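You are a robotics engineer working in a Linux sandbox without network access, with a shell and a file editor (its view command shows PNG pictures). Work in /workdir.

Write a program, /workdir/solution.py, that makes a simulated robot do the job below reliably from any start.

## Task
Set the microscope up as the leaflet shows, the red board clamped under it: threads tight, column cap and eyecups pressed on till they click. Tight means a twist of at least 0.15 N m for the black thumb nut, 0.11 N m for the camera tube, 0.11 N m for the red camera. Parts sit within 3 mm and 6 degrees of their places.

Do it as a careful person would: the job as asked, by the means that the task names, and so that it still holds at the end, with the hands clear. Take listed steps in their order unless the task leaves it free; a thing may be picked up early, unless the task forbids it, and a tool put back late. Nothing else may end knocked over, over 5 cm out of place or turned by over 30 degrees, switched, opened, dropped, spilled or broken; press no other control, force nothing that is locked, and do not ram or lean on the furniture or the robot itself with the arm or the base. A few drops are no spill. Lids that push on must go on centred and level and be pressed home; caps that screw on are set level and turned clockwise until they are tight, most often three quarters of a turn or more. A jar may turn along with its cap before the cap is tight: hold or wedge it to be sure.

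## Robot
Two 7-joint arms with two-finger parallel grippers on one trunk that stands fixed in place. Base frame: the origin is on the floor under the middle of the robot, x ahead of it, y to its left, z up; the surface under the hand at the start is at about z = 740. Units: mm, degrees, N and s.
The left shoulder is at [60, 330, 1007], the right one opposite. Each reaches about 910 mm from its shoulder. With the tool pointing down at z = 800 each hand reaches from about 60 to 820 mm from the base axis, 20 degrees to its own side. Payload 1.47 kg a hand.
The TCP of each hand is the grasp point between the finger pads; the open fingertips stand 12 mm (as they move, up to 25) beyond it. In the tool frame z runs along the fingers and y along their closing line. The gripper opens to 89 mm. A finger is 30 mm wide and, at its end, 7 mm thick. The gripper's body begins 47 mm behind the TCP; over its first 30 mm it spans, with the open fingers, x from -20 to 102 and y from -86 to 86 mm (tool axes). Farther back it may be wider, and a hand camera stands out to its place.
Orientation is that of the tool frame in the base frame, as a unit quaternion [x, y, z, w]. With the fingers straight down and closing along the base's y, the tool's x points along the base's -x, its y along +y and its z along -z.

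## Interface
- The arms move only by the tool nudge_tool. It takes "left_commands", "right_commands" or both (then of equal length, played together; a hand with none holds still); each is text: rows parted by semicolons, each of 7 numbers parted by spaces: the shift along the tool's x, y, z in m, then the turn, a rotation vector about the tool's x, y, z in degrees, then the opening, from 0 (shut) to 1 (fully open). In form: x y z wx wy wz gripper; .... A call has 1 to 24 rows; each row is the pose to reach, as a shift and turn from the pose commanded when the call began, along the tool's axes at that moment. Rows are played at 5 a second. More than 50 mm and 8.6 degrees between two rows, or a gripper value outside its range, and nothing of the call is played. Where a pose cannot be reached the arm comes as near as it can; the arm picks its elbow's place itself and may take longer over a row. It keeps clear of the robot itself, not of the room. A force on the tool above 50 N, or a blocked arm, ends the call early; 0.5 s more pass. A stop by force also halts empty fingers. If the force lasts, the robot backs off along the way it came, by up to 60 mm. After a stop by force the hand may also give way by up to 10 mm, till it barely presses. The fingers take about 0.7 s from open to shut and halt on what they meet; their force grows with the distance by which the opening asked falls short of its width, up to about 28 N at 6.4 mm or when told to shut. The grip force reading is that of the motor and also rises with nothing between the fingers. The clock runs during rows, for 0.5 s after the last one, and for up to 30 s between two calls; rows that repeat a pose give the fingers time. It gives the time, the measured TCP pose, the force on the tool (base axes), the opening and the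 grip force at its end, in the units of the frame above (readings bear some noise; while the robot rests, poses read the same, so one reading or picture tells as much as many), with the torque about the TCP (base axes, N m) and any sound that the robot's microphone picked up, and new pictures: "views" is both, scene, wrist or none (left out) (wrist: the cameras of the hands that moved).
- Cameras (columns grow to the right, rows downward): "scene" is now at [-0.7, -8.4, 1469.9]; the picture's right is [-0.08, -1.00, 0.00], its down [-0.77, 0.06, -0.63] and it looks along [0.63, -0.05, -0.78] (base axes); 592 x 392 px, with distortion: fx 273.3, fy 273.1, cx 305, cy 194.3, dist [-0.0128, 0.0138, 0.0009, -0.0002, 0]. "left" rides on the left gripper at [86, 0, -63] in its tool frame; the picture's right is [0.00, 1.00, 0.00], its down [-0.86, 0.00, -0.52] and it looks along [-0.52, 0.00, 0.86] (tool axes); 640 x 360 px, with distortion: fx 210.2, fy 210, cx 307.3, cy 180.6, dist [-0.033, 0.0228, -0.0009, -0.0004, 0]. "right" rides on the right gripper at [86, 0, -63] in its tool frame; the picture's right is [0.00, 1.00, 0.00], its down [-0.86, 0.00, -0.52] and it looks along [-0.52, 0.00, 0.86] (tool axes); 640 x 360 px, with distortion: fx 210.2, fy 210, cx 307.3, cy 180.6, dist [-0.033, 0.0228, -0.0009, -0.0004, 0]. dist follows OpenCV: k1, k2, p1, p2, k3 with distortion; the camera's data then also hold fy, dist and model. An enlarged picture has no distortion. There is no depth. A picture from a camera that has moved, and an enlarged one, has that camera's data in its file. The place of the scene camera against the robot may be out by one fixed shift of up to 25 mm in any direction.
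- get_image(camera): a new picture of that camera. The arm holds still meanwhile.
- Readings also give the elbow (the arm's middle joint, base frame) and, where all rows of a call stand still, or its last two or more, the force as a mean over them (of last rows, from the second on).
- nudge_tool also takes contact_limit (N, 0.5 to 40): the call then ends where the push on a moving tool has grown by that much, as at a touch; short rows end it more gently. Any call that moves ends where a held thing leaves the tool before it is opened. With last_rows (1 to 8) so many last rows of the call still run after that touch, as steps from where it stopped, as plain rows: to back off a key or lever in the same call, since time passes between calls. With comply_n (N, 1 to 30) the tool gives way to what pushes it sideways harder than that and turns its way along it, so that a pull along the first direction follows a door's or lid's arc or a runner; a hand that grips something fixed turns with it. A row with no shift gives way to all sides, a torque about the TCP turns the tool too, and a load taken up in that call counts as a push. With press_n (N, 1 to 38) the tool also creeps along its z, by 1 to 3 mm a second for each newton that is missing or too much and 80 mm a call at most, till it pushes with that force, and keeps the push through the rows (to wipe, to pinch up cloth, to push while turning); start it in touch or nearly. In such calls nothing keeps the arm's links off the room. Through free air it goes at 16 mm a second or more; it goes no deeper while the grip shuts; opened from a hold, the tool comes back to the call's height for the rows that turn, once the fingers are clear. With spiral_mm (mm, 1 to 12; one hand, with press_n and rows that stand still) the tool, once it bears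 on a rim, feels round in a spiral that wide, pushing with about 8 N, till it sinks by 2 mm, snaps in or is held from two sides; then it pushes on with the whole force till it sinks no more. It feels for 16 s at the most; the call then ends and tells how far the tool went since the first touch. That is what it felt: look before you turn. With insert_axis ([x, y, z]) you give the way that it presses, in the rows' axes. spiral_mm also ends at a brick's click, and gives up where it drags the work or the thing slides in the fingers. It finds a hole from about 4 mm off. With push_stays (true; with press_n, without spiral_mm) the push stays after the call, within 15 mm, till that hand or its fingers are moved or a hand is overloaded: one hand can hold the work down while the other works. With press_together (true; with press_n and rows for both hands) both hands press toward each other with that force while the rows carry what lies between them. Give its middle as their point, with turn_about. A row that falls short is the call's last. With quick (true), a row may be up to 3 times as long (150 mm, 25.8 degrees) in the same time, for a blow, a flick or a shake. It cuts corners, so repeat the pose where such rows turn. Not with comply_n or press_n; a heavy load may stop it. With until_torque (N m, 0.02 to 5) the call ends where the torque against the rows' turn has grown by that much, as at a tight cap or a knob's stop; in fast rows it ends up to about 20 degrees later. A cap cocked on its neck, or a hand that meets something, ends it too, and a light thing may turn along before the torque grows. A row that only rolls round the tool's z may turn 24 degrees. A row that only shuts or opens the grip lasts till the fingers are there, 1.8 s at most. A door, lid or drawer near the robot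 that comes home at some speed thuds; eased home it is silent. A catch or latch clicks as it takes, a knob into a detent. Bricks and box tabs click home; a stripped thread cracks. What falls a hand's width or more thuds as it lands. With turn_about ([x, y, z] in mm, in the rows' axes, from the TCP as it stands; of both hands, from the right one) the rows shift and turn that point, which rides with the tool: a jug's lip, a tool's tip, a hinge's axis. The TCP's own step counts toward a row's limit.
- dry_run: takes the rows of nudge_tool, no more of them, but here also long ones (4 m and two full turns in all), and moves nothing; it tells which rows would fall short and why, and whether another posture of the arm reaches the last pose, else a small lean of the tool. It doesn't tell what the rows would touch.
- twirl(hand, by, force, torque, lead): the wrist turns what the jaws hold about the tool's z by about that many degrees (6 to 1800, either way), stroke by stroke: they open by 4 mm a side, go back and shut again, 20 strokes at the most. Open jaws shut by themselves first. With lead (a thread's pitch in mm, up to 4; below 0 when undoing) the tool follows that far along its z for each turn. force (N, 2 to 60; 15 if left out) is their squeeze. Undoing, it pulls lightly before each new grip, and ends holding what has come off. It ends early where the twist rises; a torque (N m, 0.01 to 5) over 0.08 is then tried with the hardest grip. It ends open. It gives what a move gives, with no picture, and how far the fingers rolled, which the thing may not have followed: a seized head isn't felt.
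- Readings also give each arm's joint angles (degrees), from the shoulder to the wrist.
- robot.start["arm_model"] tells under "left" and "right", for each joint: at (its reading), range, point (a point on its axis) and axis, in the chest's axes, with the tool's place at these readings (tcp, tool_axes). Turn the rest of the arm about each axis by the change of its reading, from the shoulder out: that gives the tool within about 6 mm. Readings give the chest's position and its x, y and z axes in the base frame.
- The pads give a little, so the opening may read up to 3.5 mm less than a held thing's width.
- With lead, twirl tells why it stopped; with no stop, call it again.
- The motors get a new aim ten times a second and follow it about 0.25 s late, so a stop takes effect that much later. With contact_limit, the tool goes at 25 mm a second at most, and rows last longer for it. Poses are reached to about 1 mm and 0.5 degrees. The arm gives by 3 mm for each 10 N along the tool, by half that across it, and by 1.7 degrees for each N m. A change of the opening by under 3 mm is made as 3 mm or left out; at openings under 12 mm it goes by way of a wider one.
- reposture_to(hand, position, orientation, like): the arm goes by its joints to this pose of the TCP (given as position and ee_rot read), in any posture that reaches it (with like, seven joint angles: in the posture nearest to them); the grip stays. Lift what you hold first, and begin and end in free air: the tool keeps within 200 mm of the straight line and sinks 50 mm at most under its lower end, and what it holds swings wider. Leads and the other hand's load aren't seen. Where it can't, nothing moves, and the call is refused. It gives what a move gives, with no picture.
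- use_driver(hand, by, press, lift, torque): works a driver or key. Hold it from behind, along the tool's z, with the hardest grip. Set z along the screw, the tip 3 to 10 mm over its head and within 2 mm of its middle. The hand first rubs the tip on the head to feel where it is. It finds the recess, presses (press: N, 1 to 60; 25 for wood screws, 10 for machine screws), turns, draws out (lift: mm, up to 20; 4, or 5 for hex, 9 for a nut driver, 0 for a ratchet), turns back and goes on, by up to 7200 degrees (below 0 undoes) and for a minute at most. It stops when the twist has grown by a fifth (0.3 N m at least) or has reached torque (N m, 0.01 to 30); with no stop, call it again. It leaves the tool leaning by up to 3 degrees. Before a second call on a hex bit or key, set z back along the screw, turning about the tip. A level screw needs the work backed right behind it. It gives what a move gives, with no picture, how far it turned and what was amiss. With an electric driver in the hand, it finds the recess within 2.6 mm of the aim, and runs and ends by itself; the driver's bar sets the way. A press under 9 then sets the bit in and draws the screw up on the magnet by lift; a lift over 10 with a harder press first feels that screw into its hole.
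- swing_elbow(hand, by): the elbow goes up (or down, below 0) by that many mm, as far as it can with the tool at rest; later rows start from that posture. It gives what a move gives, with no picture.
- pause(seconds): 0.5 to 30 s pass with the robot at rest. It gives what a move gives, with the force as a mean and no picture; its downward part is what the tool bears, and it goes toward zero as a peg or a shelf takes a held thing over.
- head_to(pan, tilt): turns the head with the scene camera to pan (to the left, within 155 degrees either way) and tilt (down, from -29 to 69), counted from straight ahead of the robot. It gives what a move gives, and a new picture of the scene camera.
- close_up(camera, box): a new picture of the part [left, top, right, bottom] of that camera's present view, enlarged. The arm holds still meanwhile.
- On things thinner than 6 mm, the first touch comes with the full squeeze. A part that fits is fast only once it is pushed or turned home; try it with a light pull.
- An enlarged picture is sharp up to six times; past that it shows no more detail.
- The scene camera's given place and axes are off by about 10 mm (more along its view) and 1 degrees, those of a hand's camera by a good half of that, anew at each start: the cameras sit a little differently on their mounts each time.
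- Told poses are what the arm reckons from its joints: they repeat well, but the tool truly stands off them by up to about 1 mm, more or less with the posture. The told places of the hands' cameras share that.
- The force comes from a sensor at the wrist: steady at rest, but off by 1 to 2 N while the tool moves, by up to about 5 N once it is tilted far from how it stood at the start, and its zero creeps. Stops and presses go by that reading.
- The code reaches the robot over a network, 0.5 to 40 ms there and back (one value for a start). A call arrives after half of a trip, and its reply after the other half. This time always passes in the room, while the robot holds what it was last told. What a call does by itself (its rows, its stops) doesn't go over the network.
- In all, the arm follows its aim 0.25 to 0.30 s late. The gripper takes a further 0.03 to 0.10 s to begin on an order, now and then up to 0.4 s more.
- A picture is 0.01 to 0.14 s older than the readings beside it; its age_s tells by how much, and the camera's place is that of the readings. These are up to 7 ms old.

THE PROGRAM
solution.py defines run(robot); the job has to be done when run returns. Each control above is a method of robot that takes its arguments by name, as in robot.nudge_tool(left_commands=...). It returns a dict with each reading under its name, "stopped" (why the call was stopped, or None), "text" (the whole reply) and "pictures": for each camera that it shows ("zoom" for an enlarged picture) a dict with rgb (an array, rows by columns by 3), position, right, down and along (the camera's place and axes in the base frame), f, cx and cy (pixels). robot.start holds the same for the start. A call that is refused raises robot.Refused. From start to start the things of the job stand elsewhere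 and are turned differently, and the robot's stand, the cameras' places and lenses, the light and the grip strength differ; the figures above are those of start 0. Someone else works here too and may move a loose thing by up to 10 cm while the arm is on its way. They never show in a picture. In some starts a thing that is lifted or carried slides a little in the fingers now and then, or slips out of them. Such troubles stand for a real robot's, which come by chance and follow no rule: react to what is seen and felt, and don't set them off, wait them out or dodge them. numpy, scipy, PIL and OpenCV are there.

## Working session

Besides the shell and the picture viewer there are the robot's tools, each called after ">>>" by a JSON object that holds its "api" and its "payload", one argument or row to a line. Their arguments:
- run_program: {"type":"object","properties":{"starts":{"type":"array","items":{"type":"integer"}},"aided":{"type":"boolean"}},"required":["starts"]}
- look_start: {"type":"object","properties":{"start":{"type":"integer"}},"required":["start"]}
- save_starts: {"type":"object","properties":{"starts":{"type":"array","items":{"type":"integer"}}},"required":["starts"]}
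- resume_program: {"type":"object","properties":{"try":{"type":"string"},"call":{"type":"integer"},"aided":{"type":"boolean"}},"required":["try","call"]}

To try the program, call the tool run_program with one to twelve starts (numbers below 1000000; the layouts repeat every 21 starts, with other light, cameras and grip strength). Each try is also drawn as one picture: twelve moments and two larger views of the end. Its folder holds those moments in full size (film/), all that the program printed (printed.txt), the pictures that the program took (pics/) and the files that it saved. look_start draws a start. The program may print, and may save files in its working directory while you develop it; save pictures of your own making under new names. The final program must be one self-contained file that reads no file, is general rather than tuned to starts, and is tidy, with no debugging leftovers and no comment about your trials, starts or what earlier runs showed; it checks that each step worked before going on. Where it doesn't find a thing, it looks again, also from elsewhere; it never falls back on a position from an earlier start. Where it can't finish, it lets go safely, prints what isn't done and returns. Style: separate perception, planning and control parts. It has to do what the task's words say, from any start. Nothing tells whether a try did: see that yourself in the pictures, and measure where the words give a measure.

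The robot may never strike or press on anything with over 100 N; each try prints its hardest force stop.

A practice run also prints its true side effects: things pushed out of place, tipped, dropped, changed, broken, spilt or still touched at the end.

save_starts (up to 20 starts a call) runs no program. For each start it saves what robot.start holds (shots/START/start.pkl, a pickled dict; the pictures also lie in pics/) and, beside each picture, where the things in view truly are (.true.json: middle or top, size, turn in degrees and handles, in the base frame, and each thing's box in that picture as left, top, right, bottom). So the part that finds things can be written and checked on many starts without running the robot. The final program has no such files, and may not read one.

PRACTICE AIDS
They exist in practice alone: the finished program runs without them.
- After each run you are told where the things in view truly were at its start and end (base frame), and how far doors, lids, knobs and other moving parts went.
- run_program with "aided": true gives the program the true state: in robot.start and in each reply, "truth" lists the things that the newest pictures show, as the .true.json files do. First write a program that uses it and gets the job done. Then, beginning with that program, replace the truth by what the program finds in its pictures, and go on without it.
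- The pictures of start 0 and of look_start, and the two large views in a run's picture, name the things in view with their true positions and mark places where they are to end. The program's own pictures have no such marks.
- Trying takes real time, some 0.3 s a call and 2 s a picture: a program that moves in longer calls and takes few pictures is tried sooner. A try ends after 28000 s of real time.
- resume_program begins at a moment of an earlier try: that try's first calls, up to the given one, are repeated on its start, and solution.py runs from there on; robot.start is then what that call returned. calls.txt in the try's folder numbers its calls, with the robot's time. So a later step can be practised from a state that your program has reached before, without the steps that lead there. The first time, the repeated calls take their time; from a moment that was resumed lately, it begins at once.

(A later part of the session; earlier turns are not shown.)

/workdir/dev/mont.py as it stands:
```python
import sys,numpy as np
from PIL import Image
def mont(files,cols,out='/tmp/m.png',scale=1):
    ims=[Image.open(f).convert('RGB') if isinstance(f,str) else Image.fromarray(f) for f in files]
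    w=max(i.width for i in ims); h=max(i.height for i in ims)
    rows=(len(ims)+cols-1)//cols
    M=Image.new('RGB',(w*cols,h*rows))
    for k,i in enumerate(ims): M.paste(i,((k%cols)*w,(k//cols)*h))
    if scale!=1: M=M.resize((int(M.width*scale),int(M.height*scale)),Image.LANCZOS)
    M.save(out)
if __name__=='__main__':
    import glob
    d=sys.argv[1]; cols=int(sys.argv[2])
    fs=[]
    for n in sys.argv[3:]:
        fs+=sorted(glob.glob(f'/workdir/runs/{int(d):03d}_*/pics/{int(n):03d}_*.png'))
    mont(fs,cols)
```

```bash
cd /workdir; cat src/40_search.py
```

```text
# =====================================================================================
# Perception: finding things by their paints
# =====================================================================================

# For each paint: its ranges of brightness, blueness and redness, measured from the table's colour.
PAINTS = {
    'table': ((-0.60, 0.60), (-0.10, 0.08), (-0.15, 0.15)),
    'dark': ((-9.00, -0.58), (-0.15, 0.60), (-0.25, 0.30)),
    'gloss': ((-9.00, -0.33), (0.20, 0.50), (-0.25, 0.30)),
    'pale': ((-0.65, 2.00), (0.06, 0.28), (-0.15, 0.20)),
    'metal': ((-0.80, 2.00), (-0.10, 0.40), (-0.15, 0.20)),
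    'grey': ((-0.70, 0.30), (0.25, 0.45), (-0.10, 0.20)),
    'glass': ((-0.90, 0.30), (0.36, 0.90), (-0.10, 0.25)),
    'red': ((-1.60, 0.40), (-1.50, 0.10), (0.35, 9.00)),
    'blue': ((-1.60, 0.50), (0.70, 9.00), (-0.50, 0.50)),
    'print': ((-9.00, 1.00), (0.07, 0.30), (-0.15, 0.20))}
PAINT_BLUR = (0.2, 0.06, 0.1)


def tones(rgb, table_colour):
    red, green, blue = np.moveaxis(np.log(rgb / table_colour + 0.05), -1, 0)
    brightness = (red + green + blue) / 3
    return np.array([brightness, blue - red - 0.1 * brightness.clip(min=-0.3), red + blue - 2 * green], np.float32)


def table_colour_of(views):
    """The commonest colour of the table's level in the middle of the robot's reach."""
    grid = np.array(list(product(range(430, 830, 10), range(-500, 500, 10), [TABLE])))
    colours = []
    for view in views:
        pixels = view.project(grid)
        columns, rows = pixels[view.holds(pixels)].astype(int).T
        colours.append(cv2.blur(view.rgb, (5, 5))[rows, columns])
    colours = np.vstack(colours).astype(float)
    warmth = np.log((colours[:, 0] + 5) / (colours[:, 2] + 5))
    bright = colours.mean(axis=1) > 0.75 * np.percentile(colours.mean(axis=1), 60)
    near = np.abs(warmth - np.percentile(warmth[bright], 75)) < 0.06
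    return np.median(colours[bright & near], axis=0)


class Evidence:
    """How well each paint fits each pixel of a view, and how well what has been found explains it."""

    SHRINK = 2

    def __init__(self, view, outline=None):
        self.view = view
        small = cv2.resize(view.rgb, tuple(view.size // self.SHRINK), interpolation=cv2.INTER_AREA)
        self.tones = tones(cv2.GaussianBlur(small.astype(np.float32), (0, 0), 0.5), view.camera.table_colour)
        self.tones[0] -= self.usual(0, self.match('table'), 40)
        self.fits = np.array([self.match(paint) for paint in PAINTS])
        self.explained, self.tray = np.maximum(self.backdrop('table'), 0.3), self.backdrop('grey')
        self.fit('metal')[:] *= 0.85 - 0.3 * self.explained
        self.fit('dark')[:] = np.maximum(self.fit('dark'), 0.9 * self.fit('gloss'))
        self.depth = np.full(self.explained.shape, np.inf, np.float32)
        self.depth[[0, -1]] = self.depth[:, [0, -1]] = 0
        if outline is not None:
            self.explained[~self.patch(outline)] = 1.0
        for body in view.cover:
            self.explain(body)

    def match(self, paint):
        return np.prod([np.clip(np.minimum(tone - low, high - tone) / blur + 0.5, 0, 1)
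                        for tone, (low, high), blur in zip(self.tones, PAINTS[paint], PAINT_BLUR)], axis=0)

    def usual(self, index, weight, reach):
        """The weighted mean of one tone round each pixel."""
        def smooth(image):
            return cv2.blur(cv2.blur(image, (reach, reach)), (reach, reach))
        mean = np.sum(weight * self.tones[index]) / (weight.sum() + 100)
        return (smooth(weight * self.tones[index]) + 0.02 * mean) / (smooth(weight) + 0.02)

    def backdrop(self, paint):
        """How much each pixel looks like the even surface of this paint round it, or like a shadow on it."""
        brighter, bluer = (self.tones[index] - self.usual(index, self.fit(paint), 30) for index in (0, 1))
        misfit = (brighter / np.where(brighter > 0, 0.25, 0.4)) ** 2 + (bluer / 0.08) ** 2
        return np.exp(-misfit ** 2) * self.fit(paint)

    def fit(self, paint):
        return self.fits[list(PAINTS).index(paint)]

    def patch(self, points):
        """The pixels inside the convex hull of the points."""
        mask = np.zeros(self.explained.shape, np.uint8)
        pixels = (self.view.project(points) + 0.5) / self.SHRINK - 0.5
        hull = cv2.convexHull(np.round(pixels.clip(-2e4, 2e4) * 4).astype(np.int32))
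        return cv2.fillConvexPoly(mask, hull, 1, shift=2) > 0

    def explain(self, body):
        """Enters a body that has been found, so that nothing else is seen in it or behind it."""
        for solid in body.shape.solids:
            corners = carry(body.frame, solid.corners())
            depths = carry(inverse(self.view.frame), corners)[:, 2]
            if depths.max() < 10:
                continue
            inside = self.patch(corners)
            around = cv2.dilate(inside.astype(np.uint8), np.ones((5, 5), np.uint8)) > 0
            fit = {'print': 1.0 - 0.4 * self.fit('dark'), 'grey': self.tray}.get(solid.paint, self.fit(solid.paint))
            self.explained[around] = np.maximum(self.explained, fit)[around]
            if not solid.bore or solid.high - solid.low > 2 * solid.bore:
                self.depth[inside] = np.minimum(self.depth[inside], depths.max())

    def gains(self, probe, frames):
        """Area (mm2) by which the probe at each frame explains more of the view, and its area in view."""
        gain, area = np.zeros((2, len(frames)))
        view, (height, width) = self.view, self.explained.shape
        into = inverse(view.frame)
        centres = frames[:, :3, :3] @ probe.centre + frames[:, :3, 3]
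        depths = carry(into, centres)[:, 2]
        border = -0.7 * probe.radius * view.focal / np.maximum(depths, 1)[:, None]
        shown = np.flatnonzero(view.holds(view.project(centres), border) & (depths > 20))
        lens = np.array([[view.focal, 0, view.middle[0] + 0.5], [0, view.focal, view.middle[1] + 0.5], [0, 0, 1]])
        lens[:2] /= self.SHRINK
        for chunk in np.array_split(shown, len(shown) * len(probe.paints) // 100000 + 1):
            column, row, depth = ((lens @ into[:3] @ frames[chunk]).astype(np.float32) @ probe.points).swapaxes(0, 1)
            depth = np.maximum(depth, 1)
            pixel = ((row / depth).clip(0, height - 1).astype(np.int32) * width
                     + (column / depth).clip(0, width - 1).astype(np.int32))
            sight = np.einsum('nij,ni->nj', frames[chunk, :3, :3], view.eye - centres[chunk])
            weight, front = probe.weights[(sight @ Probe.SIGHTS.T).argmax(axis=1)], self.depth.take(pixel)
            better = self.fits.take(pixel + probe.paints * (height * width)) - self.explained.take(pixel)
            gain[chunk] = np.sum(weight * better * (depth < front), axis=1)
            area[chunk] = np.sum(weight * (front > 0), axis=1)
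        return gain, area


class Probe:
    """A sample of a shape's surface, with the area that each point shows toward each side."""

    SIGHTS = unit([(np.cos(2.4 * k) * np.sqrt(1 - z * z), np.sin(2.4 * k) * np.sqrt(1 - z * z), z)
                   for k, z in enumerate(np.linspace(-0.99, 0.99, 120))])

    def __init__(self, shape, count):
        points, normals, paints = shape.skin
        names, totals = np.unique(paints, return_counts=True)
        quotas = np.minimum(np.ceil(count * np.sqrt(totals) / np.sqrt(totals).sum()), totals).astype(int)
        chosen = np.concatenate([self.spread(np.flatnonzero(paints == name), points + 3 * normals, quota)
                                 for name, quota in zip(names, quotas)])
        points, normals = points[chosen], normals[chosen]
        areas = np.repeat(totals / quotas, quotas) * shape.spacing ** 2
        facing = (self.SIGHTS @ normals.T).clip(min=0)
        for sight, row in zip(self.SIGHTS, facing):
            row[row > 0] *= ~shape.hides((points + 0.5 * normals)[row > 0], shape.centre + 1e4 * sight)
        self.weights = (facing * areas).astype(np.float32)
        self.points = np.c_[points, np.ones(len(points))].T.astype(np.float32)
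        self.paints = np.array([list(PAINTS).index(paint) for paint in paints[chosen]], np.int32)
        self.centre, self.radius = shape.centre, shape.radius

    @staticmethod
    def spread(indices, points, count):
        """Some of the indices whose points lie far apart."""
        chosen, distance = [], np.full(len(indices), np.inf)
        for _ in range(count):
            chosen.append(indices[distance.argmax()])
            distance = np.minimum(distance, np.linalg.norm(points[indices] - points[chosen[-1]], axis=1))
        return chosen

    def score(self, frames, evidence):
        """For each frame: the area newly explained in a typical view, and its share of the area shown."""
        gain, area = np.sum([item.gains(self, frames) for item in evidence], axis=0)
        whole = self.weights.sum(axis=1).mean()
        share = gain / (area + 0.7 * whole)
        return share * whole, share


probe_of = lru_cache(maxsize=None)(Probe)


def climb(shape, frame, evidence, spread, settle=None, axes=np.eye(3), points=400):
    """The frame, searched round the given one within the spread, at which the shape explains most pixels."""
    probe, chance = probe_of(shape, points), np.random.default_rng(0)
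    middle, scatter = np.zeros(6), np.diag(np.array(spread, float))
    evidence = [item for item in evidence if item.gains(probe, frame[None])[1][0] > 0]
    for _ in range(10):
        steps = chance.normal(size=(80, len(scatter))) @ scatter
        twists = middle + steps * (np.arange(80) > 0)[:, None]
        frames = np.tile(frame, (len(twists), 1, 1))
        frames[:, :3, :3] = Rotation.from_rotvec(twists[:, 3:] @ axes.T, degrees=True).as_matrix() @ frame[:3, :3]
        centres = carry(frame, shape.centre) + twists[:, :3] @ axes.T
        frames[:, :3, 3] = centres - frames[:, :3, :3] @ shape.centre
        if settle:
            lowest = (frames[:, 2, :3] @ shape.hull.T).min(axis=1) + frames[:, 2, 3]
            frames[:, 2, 3] += lowest.clip(*settle) - lowest
        pixels = np.zeros(len(frames))
        for item in evidence:
            pixels += item.gains(probe, frames)[0] / item.view.pixel_size(centres) ** 2
        best = np.argsort(-pixels)[:12]
        scatter = np.vstack([0.5 * np.linalg.qr(scatter, mode='r'), (twists[best] - middle) / 4])
        middle = twists[best[:6]].mean(axis=0)
    return frames[best[0]]


def sweep(kind, rest, evidence, outline, others, count):
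    """A few distinct places inside the outline at which a thing of this kind may lie in this attitude."""
    def scatter(yaws, spots):
        frames = np.array([turn(Z, yaw) @ rest for yaw in yaws]).repeat(len(spots), axis=0)
        frames[:, :3, 3] += np.tile(spots, (len(yaws), 1))
        return frames

    step = np.clip(kind.shape.radius / 7, 4, 14)
    low, high = outline.min(axis=0), outline.max(axis=0)
    spots = np.array(list(product(*(np.arange(low[k], high[k], step) for k in (0, 1)), np.add(TABLE, kind.perches))))
    spots = spots[inside(outline, spots) > 5]
    for other in others:
        spots[other.distance(spots * (1, 1, 0) + (TABLE + DECK - 3) * Z) < 0, 2] = TABLE + DECK + 3
        spots = spots[other.distance(spots + 12 * Z) > 0]
    span = 360 / kind.symmetry if abs(rest[2, 2]) > 0.99 else 360
    yaws = np.arange(0, span, 12 if span > 15 else 15) if kind.loose else np.arange(-30, 31, 6)
    rough = probe_of(kind.shape, 40).score(scatter(yaws[::5], spots), evidence)[0]
    rough = np.where(rough == 0, -np.inf, rough).reshape(-1, len(spots)).max(axis=0)
    frames = scatter(yaws, spots[np.argsort(-rough)[:250]])
    scores = probe_of(kind.shape, 200).score(frames, evidence)[0]
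    centres = frames[:, :3, :3] @ kind.shape.centre + frames[:, :3, 3]
    turns = np.array(kind.turns)[:, :3, :3]
    chosen = []
    while len(chosen) < count and scores.max() > -np.inf:
        best = scores.argmax()
        chosen.append(frames[best])
        alike = np.einsum('nij,kij->nk', frames[:, :3, :3], frames[best, :3, :3] @ turns).max(axis=1) > 2.4
        scores[alike & (np.linalg.norm(centres - centres[best], axis=1) < 5 * step)] = -np.inf
    return chosen


@dataclass
class Guess:
    thing: Thing
    gain: float = 0.0
    share: float = 0.0
    support: float = 0.0
    poise: float = 1.0

    LIKELY, FAIR, SURE, CLEAR = 0.2, 0.28, 0.38, 0.5

    def weigh(self, evidence):
        (self.gain,), (self.share,) = probe_of(self.thing.shape, 400).score(self.thing.frame[None], evidence)
        return self

    def prop(self, others):
        """Discounts a guess that is out of balance, the more if it has nothing to lean on."""
        points = carry(self.thing.frame, probe_of(self.thing.shape, 200).points[:3].T)
        near = [other for other in others if np.linalg.norm(other.centre - points[0]) < other.shape.radius + 150]
        leans = any(other.distance(points).min() < 4 for other in near)
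        self.poise = np.interp(self.thing.kind.unrest(self.thing.frame), (3, 8), (1, 0.9 if leans else 0.5))
        return self

    @property
    def odds(self):
        return self.poise * (1 - 0.2 * min(self.thing.kind.oddness(self.thing.frame) / 30, 1))

    @property
    def merit(self):
        return self.gain * max(self.support - 0.1, 0.01) * self.odds


def views_of(body, evidence, most=4):
    """The views that show the body largest and nearest to their middle."""
    def worth(view):
        off = np.abs(view.project(body.centre) / view.size - 0.5).max()
        return (1.2 - off) / view.pixel_size(body.centre)
    views = [item.view for item in evidence if item.gains(probe_of(body.shape, 50), body.frame[None])[1][0] > 0]
    return sorted(views, key=worth, reverse=True)[:most]


def variants(kind, frame, evidence, tipped):
    """Guesses near the frame that suit the paints: with its tilt, a little off it and, if asked, far off it."""
    if not kind.loose:
        level = TABLE + kind.shape.hull[:, 2].min()
        return [Guess(Thing(kind, climb(kind.shape, frame, evidence, (9, 9, 0, 0, 0, 4), (level, level))))]
    middle, lowest = pose(carry(frame, kind.shape.centre)), carry(frame, kind.shape.hull)[:, 2].min()
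    starts = [(frame, 0), (frame, 14)]
    starts += [(middle @ turn(turn(Z, side)[:3, 0], 35) @ inverse(middle) @ frame, 10) for side in range(0, 360, 60) if tipped]
    return [Guess(Thing(kind, climb(kind.shape, start, evidence, (3, 3, 3, tilt, tilt, 7), (TABLE, max(TABLE + 15, lowest + 12)))))
            for start, tilt in starts]


def best_of(guesses, evidence, others):
    """Fits the edges of each guess, and gives the one that suits the views best."""
    for guess in guesses:
        thing = guess.thing
        slack = (3, 3, 2, 4, 4, 8) if thing.kind.loose else (8, 8, 0.5, 0.1, 0.1, 4)
        sightings = [(thing, view) for view in views_of(thing, evidence)]
        guess.support = fit_edges(sightings, [FreeBody([thing], slack)], others, COARSE_TO_FINE[thing.kind.loose:])
        thing.frame = thing.kind.righted(thing.frame)
        guess.weigh(evidence).prop(others)
    return max(guesses, key=lambda guess: guess.merit)


def best_guess(kind, evidence, outline, others, thorough):
    """The place that suits a thing of this kind best, by its paints and then by its edges."""
    guesses = [Guess(Thing(kind, pose()))]
    for rest in kind.rests:
        usual = kind.oddness(rest) < 5
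        if usual or thorough:
            frames = sweep(kind, rest, evidence, outline, others, (4, 10)[thorough] if usual else 1)
            for rank, frame in enumerate(frames):
                guesses += variants(kind, frame, evidence, thorough and usual and rank < 2)
    guesses.sort(key=lambda guess: -guess.weigh(evidence).gain * guess.odds)
    least = guesses[0].gain * (0 if thorough else 0.5)
    return best_of([guess for guess in guesses[:30 if thorough else 6] if guess.gain >= least], evidence, others)


def find_things(kinds, evidence, outline, known=()):
    """Finds one thing for each of the kinds where it can, those that explain most first."""
    wanted, found, guesses, doubtful = list(kinds), [], {}, set()
    hopes = dict.fromkeys(wanted, np.inf)
    while wanted:
        kind = max(wanted, key=lambda kind: guesses[kind].merit if kind in guesses else 0.6 * hopes[kind])
        guess = guesses.pop(kind, None)
        if guess and guess.support < Guess.SURE and kind.loose and kind not in doubtful:
            doubtful.add(kind)
        elif guess:
            wanted.remove(kind)
            if guess.share > 0.02 and guess.support > Guess.LIKELY:
                found.append(guess)
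                for item in evidence:
                    item.explain(guess.thing)
                guesses = {kind: other for kind, other in guesses.items()
                           if other.weigh(evidence).gain >= hopes[kind] - 0.25 * abs(hopes[kind])}
        else:
            others = [*known, *(item.thing for item in found)]
            guesses[kind] = best_guess(kind, evidence, outline, others, kind in doubtful)
            hopes[kind] = guesses[kind].gain
    return found


def table_outline(evidence):
    """Points all round the part of the table that the views show."""
    xs, ys = np.arange(250, 1200, 5.0), np.arange(-1000, 1000, 5.0)
    grid = np.stack(np.broadcast_arrays(xs[:, None], ys, TABLE), axis=-1)
    seen = np.zeros(grid.shape[:2], np.uint8)
    for item in evidence:
        pixels = (item.view.project(grid) / item.SHRINK).astype(np.float32)
        seen |= cv2.remap(item.fit('table'), pixels, None, cv2.INTER_NEAREST) > 0.8
    seen = cv2.morphologyEx(seen, cv2.MORPH_OPEN, np.ones((5, 5), np.uint8))
    _, labels = cv2.connectedComponents(cv2.morphologyEx(seen, cv2.MORPH_CLOSE, np.ones((3, 3), np.uint8)))
    top = grid[labels == np.bincount(labels[seen > 0]).argmax()]
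    return top[ConvexHull(top[:, :2]).vertices]


def calibrate_mount(views):
    """Sets the mount of the views so that the fingers appear where they are; gives the share of edges that agree."""
    mount, told, fingers = views[0].mount, views[0].told, views[0].cover[0]
    views = [view.uncovered() for view in views]
    shifts = np.array(list(product(np.arange(-13, 13.5), np.arange(-13, 13.5), np.arange(-20, 21, 1.5))), np.float32)
    mount[:], contrast = pose(), np.zeros(len(shifts))
    for view in views:
        dark = cv2.GaussianBlur(Evidence(view).fit('dark'), (0, 0), 1.5)
        _, points, _, outward, _ = visible_edges(fingers, view)
        points, outward = carry(fingers.frame, points), outward @ fingers.frame[:3, :3].T
        free = ~fingers.hides(view.eye + 3 * (points + 0.6 * outward - view.eye), view.eye)
        for side in SIDES:
            local = carry(inverse(told), (points - 0.8 * side * outward)[free]).astype(np.float32) - shifts[:, None]
            pixels = (view.middle + view.focal * local[..., :2] / local[..., 2:]) / Evidence.SHRINK
            contrast += side * cv2.remap(dark, pixels.astype(np.float32), None, cv2.INTER_LINEAR,
                                         borderMode=cv2.BORDER_REPLICATE).sum(axis=1)
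    tries = []
    for depth, first in product((0, -1.5, 1.5, -3, 3), (0, 1)):
        level = np.flatnonzero(shifts[:, 2] == np.clip(shifts[contrast.argmax(), 2] + depth, -20, 19))
        mount[:] = pose(shifts[level[contrast[level].argmax()]])
        stages = ((2.0, 0.8), (1.2, 0.4), (0.8, 0.2), (0.6, 0.1))[first:]
        tries.append((fit_edges([(fingers, view) for view in views], [FreeMount(mount)], (), stages), mount.copy()))
    support, mount[:] = max(tries, key=lambda item: item[0])
    return support
```

```bash
cd /workdir/dev; cat harness.py; cat lib.py; cat build.py; ls -t /tmp/*.py | head -5; ls -t *.py | head -12
```

```text
# ---------------- development harness (not part of the final program) ----------------
import pickle as _pk, base64 as _b64, time as _tm, traceback as _tb, zlib as _z
np.set_printoptions(precision=1, suppress=True, linewidth=200)
class _Dev:
    n = 0; replies = []; states = {}; shots = []; f = None; t0 = _tm.time(); job = None; npic = 0; quiet = False; hush = False
def say(*a):
    if _Dev.f: _print(*a, file=_Dev.f, flush=True)
def _v(a, k=1): return '(' + ' '.join('%.*f' % (k, x) for x in a) + ')'
class _Rec:
    def __init__(s, robot): s.robot = robot; s.start = robot.start; s.Refused = robot.Refused
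    def __getattr__(s, name):
        def call(**k):
            _Dev.n += 1
            try: r = getattr(s.robot, name)(**k)
            except s.Refused as e:
                _Dev.replies.append((name, k, str(e))); say('  #%d REFUSED' % _Dev.n, name, e); raise
            q = dict(r); q['pictures'] = {c: {a: b for a, b in p.items() if a != 'rgb'} for c, p in r.get('pictures', {}).items()}
            _Dev.replies.append((name, k, q))
            if name == 'close_up':
                _Dev.npic += 1; r['pictures']['zoom']['index'] = _Dev.npic - 1
            h = k.get('hand') or ('left' if 'left_commands' in k else 'right' if 'right_commands' in k else None)
            if h and h + '_position' in r and not _Dev.hush:
                extra = [l for l in r['text'].split('\n') if l and not l.startswith(('left_', 'right_', 'time', 'chest', 'head pan')) and 'joints allow' not in l]
                opts = {a: b for a, b in k.items() if not a.endswith('commands') and a not in ('hand', 'position', 'orientation', 'like', 'insert_axis')}
                say('  #%d t%.0f %s %s%s p%s F%s T%s w%.1f g%.0f %s %s' % (_Dev.n, r['time'], name[:5], h[0], k.get(h + '_commands', '').count(';') + 1, _v(r[h + '_position']), _v(r[h + '_wrist_force']), _v(r[h + '_ft_torque'], 2), r[h + '_grip_width'], r[h + '_grip_force'], opts or '', ' | '.join(extra).replace('the force on the tool changed by as much as was asked; the commanded pose now lies on the row\'s line, as far along as the tool got', 'TOUCH')[:400]))
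            return r
        return call
def _state(job):
    sc = job.scene
    return dict(n=_Dev.n, npic=_Dev.npic, things=[(t.kind.name, t.frame.tolist()) for t in sc.things], placed={k: sc.things.index(t) for k, t in sc.placed.items()}, outline=sc.outline.tolist(),
                hands=[dict(mount=h.camera.mount.tolist(), colour=h.camera.table_colour.tolist(), aim=h.aim.tolist(), opening=h.opening, offset=h.camera.offset.tolist(), focal=h.camera.focal, middle=h.camera.middle.tolist()) for h in job.hands.values()], surveys=job.surveys)
def _restore(job, st):
    sc = job.scene; sc.things = [Thing(KINDS[n], np.array(f)) for n, f in st['things']]; sc.placed = {k: sc.things[i] for k, i in st['placed'].items()}; sc.outline = np.array(st['outline'])
    for h, d in zip(job.hands.values(), st['hands']):
        h.camera.mount[:] = d['mount']; h.camera.table_colour = np.array(d['colour']); h.aim = np.array(d['aim']); h.opening = d['opening']; h.camera.offset = np.array(d['offset']); h.camera.focal = d['focal']; h.camera.middle = np.array(d['middle'])
    _Dev.n = st['n']; job.surveys = st.get('surveys', 1)
_vinit = View.__init__
def _vi(s, picture, *a):
    _vinit(s, picture, *a); s.index = picture.get('index'); s.meta = ({**{k: v for k, v in picture.items() if k != 'rgb'}, 'position': s.told[:3, 3]}, a[1])
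View.__init__ = _vi
_fit = fit_edges
def fit_edges(*a, **k):
    _Dev.q = _fit(*a, **k); _Dev.qs.append(_Dev.q); return _Dev.q
_Dev.qs = []
def _shot(tag, views, things, prior=None):
    for v in views: _Dev.shots.append(dict(tag=tag, n=_Dev.n, index=v.index, meta=v.meta, mount=v.mount.copy(), colour=v.camera.table_colour, prior=prior, things=[(t.kind.name, t.frame.copy()) for t in things], others=[(t.kind.name, t.frame.copy()) for t in _Dev.job.scene.others(*things)]))
def _wrap(cls, name):
    def deco(f):
        if not hasattr(cls, name): return
        old = getattr(cls, name)
        def new(*a, **k):
            _Dev.qs = []; return f(old, *a, **k)
        setattr(cls, name, new)
    return deco
def _qs(): return 'q' + _v(_Dev.qs[-9:], 2)
@_wrap(Scene, 'refit')
def _(old, s, thing, views):
    f = thing.frame.copy(); r = old(s, thing, views); _shot('lie ' + thing.kind.name, views[-1:], [thing], (f, len(views)))
    say(' refit', thing.kind.name, r, _v(thing.centre), 'tilt %.1f' % angle_between(thing.frame[:3, 2], Z), 'd', _v(thing.centre - carry(f, thing.shape.centre)), 'a%.1f' % thing.kind.apart(f, thing.frame)[1], _qs(), 'shot', len(_Dev.shots) - 1); return r
@_wrap(Scene, 'refit_held')
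def _(old, s, thing, view):
    f = thing.frame.copy(); r = old(s, thing, view); _shot('held ' + thing.kind.name, [view], [thing], f)
    say(' held', r, _v(twist_of(inverse(view.tool) @ thing.frame @ inverse(f) @ view.tool)), _qs(), 'shot', len(_Dev.shots) - 1); return r
@_wrap(Scene, 'refit_stand')
def _(old, s, views):
    r = old(s, views); _shot('stand', views, list(s.placed.values()))
    say(' stand', r, 'base', _v(twist_of(s.placed['base'].frame)), _qs(), 'shot', len(_Dev.shots) - 1); return r
@_wrap(Scene, 'refit_placed')
def _(old, s, things, views, play):
    thing = things[0]; f = thing.frame.copy(); r = old(s, things, views, play); _shot('placed', views[-1:] if play[0] > 2 else views[:1], things, f)
    say(' placed', thing.kind.name, _v(twist_of(inverse(f) @ thing.frame)), _qs(), 'shot', len(_Dev.shots) - 1); return r
_ti = Trouble.__init__
def _tinit(s, *a): _ti(s, *a); say(' !! TROUBLE', *a); 0
Trouble.__init__ = _tinit
_print = print
def print(*a): _print(_Dev.n, *a)
_Dev.step = ''
@_wrap(Scene, 'find_loose')
def _(old, s, kinds, views):
    t = _tm.time(); r = old(s, kinds, views); _shot('survey', views, s.things)
    say(' survey %.0fs' % (_tm.time() - t), r, len(s.things), '; '.join('%s%s t%.0f' % (t.kind.name, _v(t.centre, 0), angle_between(t.frame[:3, 2], Z)) for t in s.things if t not in s.placed.values()), 'shot', len(_Dev.shots) - 1)
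    say(' mounts', [_v(twist_of(h.camera.mount), 2) for h in _Dev.job.hands.values()]); return r
def _desc(l):
    def v(x):
        s = l.limb.state(x.tool); return '(%d,%d,%d l%d r%d o%d)' % (*x.frame[:3, 3], np.hypot(*s[3:5]), l.limb.roll(x.tool)[1], x.opening)
    return '%s w%d g%d/%.1f %s>%s' % (l.limb.name, l.grasp.width, angle_between(l.grasp.tool[:3, 2], -Z), l.grasp.cost, v(l.pick), v(l.put))
@_wrap(Planner, 'first_leg')
def _(old, s, thing, *a, **k):
    t = _tm.time(); r = old(s, thing, *a, **k); say(' plan %.1fs' % (_tm.time() - t), thing.kind.name, r and _desc(r)); return r
_lower = lower
def lower(*a):
    r = _lower(*a); say(' lower left %.1f' % r); return r
_insert = insert
def insert(hand, target, axis, *a):
    r = _insert(hand, target, axis, *a); say(' insert', r, _v(hand.frame[:3, 3] - target[:3, 3])); return r
@_wrap(Screwing, 'run')
def _(old, s):
    _Dev.hush = True; s.log = []; n = _Dev.n; z = s.start.copy()
    r = None
    try: r = old(s); return r
    finally:
        _Dev.hush = False; say(' screw', r and round(r, 3), 'idle', _v(np.mean(s.idles[-5:] or [[0]], axis=0), 2), 'calls %d-%d' % (n, _Dev.n), 'strokes', len(s.log), 'angle %.0f' % s.angle, 'went', _v(carry(inverse(z), s.start[:3, 3])), 'twists', ' '.join('%.0f' % (100 * t) for t in s.twists[-50:]), 'F', ' '.join(s.log[:2] + s.log[-3:]))
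@_wrap(Screwing, 'regrip')
def _(old, s):
    s.log.append(_v(s.hand.force - s.free, 0)); return old(s)
@_wrap(Job, 'check')
def _(old, s, hand, thing, step):
    def rel(): seat = s.seat_of(step); return _v(twist_of(inverse(seat) @ thing.kind.nearest(thing.frame, seat)))
    felt = rel()
    try: return old(s, hand, thing, step)
    finally: say(' check', 'felt', felt, 'seen', rel(), 'at', _v(thing.centre))
@_wrap(Job, 'do')
def _(old, s, step):
    if step.name in s.scene.placed: return True
    _Dev.step = step.name; _Dev.states.setdefault(step.name, _state(s)); say('== %s  call %d  real %.0fs' % (step.name, _Dev.n, _tm.time() - _Dev.t0))
    if step.name == UNTIL: raise SystemExit
    try: return old(s, step)
    finally: _truth(s)
def _truth(job):
    robot = job.hands['left'].robot
    if 'truth' not in robot.start: return
    T = robot.get_image(camera='scene')['truth']; T = T['things'] if isinstance(T, dict) else T; b = job.scene.placed['base'].frame
    say(' TRUTH', '; '.join('%s %g,%g,%g y%g t%g' % (t['name'].split()[-1], *t['centre'], t.get('yaw', 0), t.get('tilt', 0)) for t in T if abs(t['centre'][0] - b[0, 3] - 20) < 115 and abs(t['centre'][1] - b[1, 3]) < 115))
@_wrap(Job, '__init__')
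def _(old, s, robot):
    old(s, robot); _Dev.job = s
@_wrap(Job, 'first_survey')
def _(old, s):
    return _restore(s, STATE) if STATE else old(s)
_run = run
def run(robot):
    if not _Dev.f: _Dev.f = open('log.txt', 'w')
    rec = _Rec(robot); start = dict(robot.start)
    if STATE: start['pictures'] = {n: dict(f=210, cx=320, cy=180, position=np.zeros(3)) for n in ('left', 'right')}; rec.start = start
    try: _run(rec)
    except SystemExit: pass
    except Exception: say(_tb.format_exc()); print(_tb.format_exc()[-300:])
    finally:
        start['pictures'] = {c: {a: b for a, b in p.items() if a != 'rgb'} for c, p in start['pictures'].items()}
        if not _Dev.quiet: _pk.dump(dict(start=start, replies=_Dev.replies, states=_Dev.states, shots=_Dev.shots, resumed=STATE), open('rec.pkl', 'wb'))
        print('calls', _Dev.n, 'placed', len(_Dev.job.scene.placed) - 1, 'real %.0fs' % (_tm.time() - _Dev.t0))
import glob,sys,pickle,time,json
sys.path.insert(0,'/workdir/dev')
def load_src(ns,upto='99'):
    for f in sorted(glob.glob('/workdir/src/*.py')):
        if f.split('/')[-1][:2]<=upto: exec(compile(open(f).read(),f,'exec'),ns)
load_src(globals())
from mont import mont
np.set_printoptions(precision=2,suppress=True,linewidth=170)
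def log(n): return pickle.load(open(glob.glob('/workdir/runs/%03d_*/log.pkl'%n)[0],'rb'))
def overlay(view,bodies,k=1,crop=None,others=(),flip=True,gain=1.0):
    im=cv2.resize((255*(view.rgb/255.)**(1/gain)).astype(np.uint8),None,fx=k,fy=k,interpolation=cv2.INTER_CUBIC); al=[]
    for b in bodies:
        i,l,t,_,_=visible_edges(b,view,[o for o in list(bodies)+list(others) if o is not b])
        if not len(l): continue
        P=carry(b.frame,l); uv=view.project(P); al.append(uv)
        d=t@b.frame[:3,:3].T*b.shape.spacing*.2
        for a,c in zip(view.project(P-d),view.project(P+d)):
            cv2.line(im,tuple(np.round(((a+.5)*k-.5)*16).astype(int).tolist()),tuple(np.round(((c+.5)*k-.5)*16).astype(int).tolist()),(0,255,0),1,cv2.LINE_AA,4)
    if crop and al:
        uv=np.vstack(al); c=(uv.min(0)+uv.max(0))/2*k; h=max((uv.max(0)-uv.min(0)).max()*k/2*1.12,20)
        s=crop/2/h; im=cv2.warpAffine(im,np.array([[s,0,crop/2-s*c[0]],[0,s,crop/2-s*c[1]]]),(crop,crop),flags=cv2.INTER_AREA if s<1 else cv2.INTER_LINEAR)
    return im[::-1,::-1].copy() if flip else im
"""build.py final | build.py dev [until=STEP] [from=RUN_DIR_PREFIX:STEP] [extra=FILE]"""
import sys,glob,pickle
src=''.join(open(f).read() for f in sorted(glob.glob('/workdir/src/*.py')))
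if sys.argv[1]=='dev':
    o=dict(a.split('=',1) for a in sys.argv[2:]); st=None
    if 'from' in o:
        r,step=o['from'].split(':'); d=glob.glob('/workdir/runs/%s*'%r)[0]
        st=pickle.load(open(d+'/rec.pkl','rb'))['states'][step]; print('resume try',d.split('/')[-1],'call',st['n'])
    src+='\nUNTIL=%r\nSTATE=%r\nSKIP=%r\n'%(o.get('until'),st,o.get('skip','').split(','))+open('/workdir/dev/harness.py').read()
    if 'extra' in o: src+=open(o['extra']).read()
open('/workdir/solution.py','w').write(src); compile(src,'solution.py','exec')
/tmp/t1.py
/tmp/e3.py
/tmp/e2.py
/tmp/e1.py
/tmp/a.py
x_cup.py
mock.py
harness.py
p3.py
p1.py
k4.py
k3.py
k2.py
j2.py
k1.py
j1.py
p2.py
```

```bash
cd /workdir/dev; cat /tmp/t1.py; echo ------; cat /tmp/a.py; echo -----; cat shm.py; cat sh.py; cat mock.py
```

```text
from sh import *
ims=[]
for r in ('018_start0','018_start1'):
  R=rec(r)
  for i,s in enumerate(R['shots']):
    if s['tag'] in('held camera','lie camera'):
        v=view_of_shot(r,R,s); v.camera.table_colour=s['colour']; sc=Scene(); sc.things=[Thing(KINDS[n],f) for n,f in s['others']]
        t=Thing(KINDS['camera'],s['prior'] if s['tag'][0]=='h' else s['things'][0][1]); f=t.frame.copy()
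        q=scout_edges([t],[v],np.array([2,.3,1,.3,2,.3]),sc.things,v.tool)
        print(r,i,s['tag'],round(q,2),twist_of(inverse(f)@t.frame)); ims.append(cv2.resize(overlay(v,[t],others=sc.things,gain=1.4),(560,315)))
mont(ims[:4],2)
------
from sv import *
ims=[]
for s,idx in ((0,[4,3]),(2,[4,3]),(6,[4,3])):
    S=[p['rgb'][::-1,::-1] for p in slog(s) if p['tag']=='survey']
    ims+=[S[i][:260,300:] for i in idx]
mont(ims,3)
for s in (0,2,6): print([ (n,f[:3,3].round()) for n,f in pickle.load(open('det/%d.pkl'%s,'rb')) if n in('leaflet','lamp')])
print([p['tag'] for p in slog(0)])
-----
"""shm.py RUN:shot[r] ... [gN] [cN]: overlays from several runs"""
from sh import *
g=1.5; ims=[]; C=3
for a in sys.argv[1:]:
    if a[0]=='g': g=float(a[1:]); continue
    if a[0]=='c': C=int(a[1:]); continue
    r,k=a.split(':'); R=rec(r)
    for k in k.split(','):
        s=R['shots'][int(k.rstrip('r'))]; v=view_of_shot(r,R,s); T=[Thing(KINDS[n],f) for n,f in s['things']]; O=[Thing(KINDS[n],f) for n,f in s['others']]
        im=overlay(v,[] if k[-1]=='r' else T,others=O,gain=g); im=cv2.resize(im,(560,315),interpolation=cv2.INTER_AREA); cv2.putText(im,'%s %s %s'%(r,k,s['tag']),(4,14),0,.5,(255,255,0),1); ims.append(im)
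mont(ims,min(len(ims),C))
"""sh.py RUN shot... [raw] [gN] : overlays of logged fits"""
from lib import *
from PIL import Image
def rundir(r): return sorted(glob.glob('/workdir/runs/%s*'%r))[0]
def rec(r): return pickle.load(open(rundir(r)+'/rec.pkl','rb'))
def zooms(r): return sorted(glob.glob(rundir(r)+'/pics/*_zoom.png'),key=lambda f:int(f.split('/')[-1].split('_')[0]))
def view_of_shot(r,R,s):
    Zs=zooms(r); n=sum(x[0]=='close_up' for x in R['replies'])
    p=dict(s['meta'][0]); p['rgb']=np.array(Image.open(Zs[len(Zs)-n+s['index']]).convert('RGB'))
    c=Camera(p,pose()); c.offset=np.zeros(3); c.mount[:]=s['mount']; return View(p,c,s['meta'][1])
if __name__=='__main__':
    r=sys.argv[1]; R=rec(r); ims=[]; g=1.3
    if 'rp' in sys.argv: R['shots']=pickle.load(open('/tmp/shots.pkl','rb'))
    for a in sys.argv[2:]:
        if a[0]=='g': g=float(a[1:])
    for a in sys.argv[2:]:
        if not a[0].isdigit(): continue
        s=R['shots'][int(a.rstrip('r'))]; v=view_of_shot(r,R,s); T=[Thing(KINDS[n],f) for n,f in s['things']]; O=[Thing(KINDS[n],f) for n,f in s['others']]
        im=overlay(v,[] if a[-1]=='r' else T,others=O,gain=g); cv2.putText(im,'%s %s #%d'%(a,s['tag'],s['n']),(4,14),0,.5,(255,255,0),1); ims.append(im)
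    mont(ims,min(len(ims),3 if len(ims)!=4 else 2))
"""mock.py START [seed]: control flow against a kinematic mock with stubbed perception; with a seed, random troubles"""
import sys,glob,pickle,numpy as np,os
os.chdir('/tmp')
ns={'UNTIL':None,'STATE':None,'__name__':'__main__'}
for f in sorted(glob.glob('/workdir/src/*.py')): exec(compile(open(f).read(),f,'exec'),ns)
globals().update({k:v for k,v in ns.items() if k[0]!='_'})
s=int(sys.argv[1]); rng=np.random.default_rng(int(sys.argv[2])) if len(sys.argv)>2 else None
def odd(p): return rng is not None and rng.random()<p
W=[]
def ff(sc,v,f):
    for x in v: x.camera.table_colour=np.ones(3)
    T=[Thing(KINDS[n],f) for n,f in pickle.load(open('/workdir/dev/det/%d.pkl'%s,'rb'))]; sc.outline=pickle.load(open('/workdir/dev/det/o%d.pkl'%s,'rb'))
    sc.things=list(T); sc.placed={'base':[t for t in T if t.kind.name=='base'][0]}
    for t in T:
        if t.kind.loose:
            if t.kind.name!='arm' and t.kind.unrest(t.frame)<8: t.frame=t.kind.righted(t.kind.levelled(t.frame))
            sc.settle(t,t.centre+Z); W.append((t,t.frame))
def fl(sc,k,v):
    for t,f in W:
        if t not in sc.things: t.frame=f; sc.things.append(t)
    return True
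def rf(sc,t,v): sc.sighted.add(t); return not odd(.03)
Scene.find_fixtures=ff; Scene.find_loose=fl; Scene.refit=rf; Scene.refit_held=lambda *a:not odd(.1); Scene.refit_stand=lambda *a:not odd(.03); Scene.refit_placed=lambda *a:0.1 if odd(.15) else .8
class Refused(Exception): pass
class Fake:
    Refused=Refused
    def __init__(s):
        s.p={'left':shift(344,186,1105)@DOWN,'right':shift(437,-152,1016)@DOWN}; s.w={'left':88.8,'right':88.8}; s.t=0; s.turned=0; s.start=s.reply(); s.start.update({k:v for k,v in pickle.load(open('/workdir/shots/0/start.pkl','rb')).items() if k in ('arm_model','chest position')}); s.start['pictures']={n:dict(f=210,cx=320,cy=180,position=(s.p[n]@HAND_CAMERA)[:3,3]) for n in s.p}
    def reply(s,text='',stopped=None):
        r=dict(text=text,stopped=stopped,time=s.t)
        for n,p in s.p.items(): r.update({n+'_position':p[:3,3],n+'_ee_rot':Rotation.from_matrix(p[:3,:3]).as_quat(),n+'_wrist_force':[0,0,0],n+'_ft_torque':[0,0,max(0,s.turned-500)*.003*(s.w[n]<50)],n+'_grip_width':s.w[n],n+'_grip_force':0})
        return r
    def nudge_tool(s,**k):
        n='left' if 'left_commands' in k else 'right'; R=np.array([r.split() for r in k[n+'_commands'].split(';')],float); assert len(R)<=24
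        F=[pose()]+[frame_of(r[:6]*(1000,1000,1000,1,1,1)) for r in R]
        for a,b in zip(F,F[1:]): d,g=gap(a,b); assert d<=50 and g<=8.6,(d,g)
        job=ns['_Dev'].job; s.t+=.5+.2*len(R); stop=None; text='heard: snap' if k.get('press_n',0)>20 else ''
        if 'contact_limit' in k and job.hands[n].load and job.leg.put.station.step and R[-1,2]>0.004 and k['contact_limit']==5: F=F[:-4]; stop='touch'
        if 'contact_limit' in k and odd(.03): F=F[:1]; stop='touch'
        s.p[n]=s.p[n]@F[-1]; s.w[n]=R[-1,6]*WIDEST or job.leg.grasp.width
        if 'until_torque' in k: s.turned+=85
        elif s.turned and not R[-1,6]: s.turned+=3
        if R[-1,6]>.9: s.turned=0
        if job.hands[n].load and odd(.01): text=stop='the held thing left the tool'
        return s.reply(text,stop)
    def reposture_to(s,**k): return s.reply()
    def close_up(s,camera,box):
        c=s.p[camera]@HAND_CAMERA; return dict(text='',pictures={'zoom':dict(rgb=np.zeros((360,640,3),np.uint8),f=600,cx=320,cy=180,position=c[:3,3],right=c[:3,0],down=c[:3,1],along=c[:3,2])})
exec(compile(open('/workdir/dev/harness.py').read(),'harness','exec'),ns)
ns['_Dev'].f=open('/tmp/mock%s.log'%''.join(sys.argv[2:]),'w'); ns['_Dev'].quiet=True; F=Fake(); ns['run'](F); print('robot time',F.t)
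```

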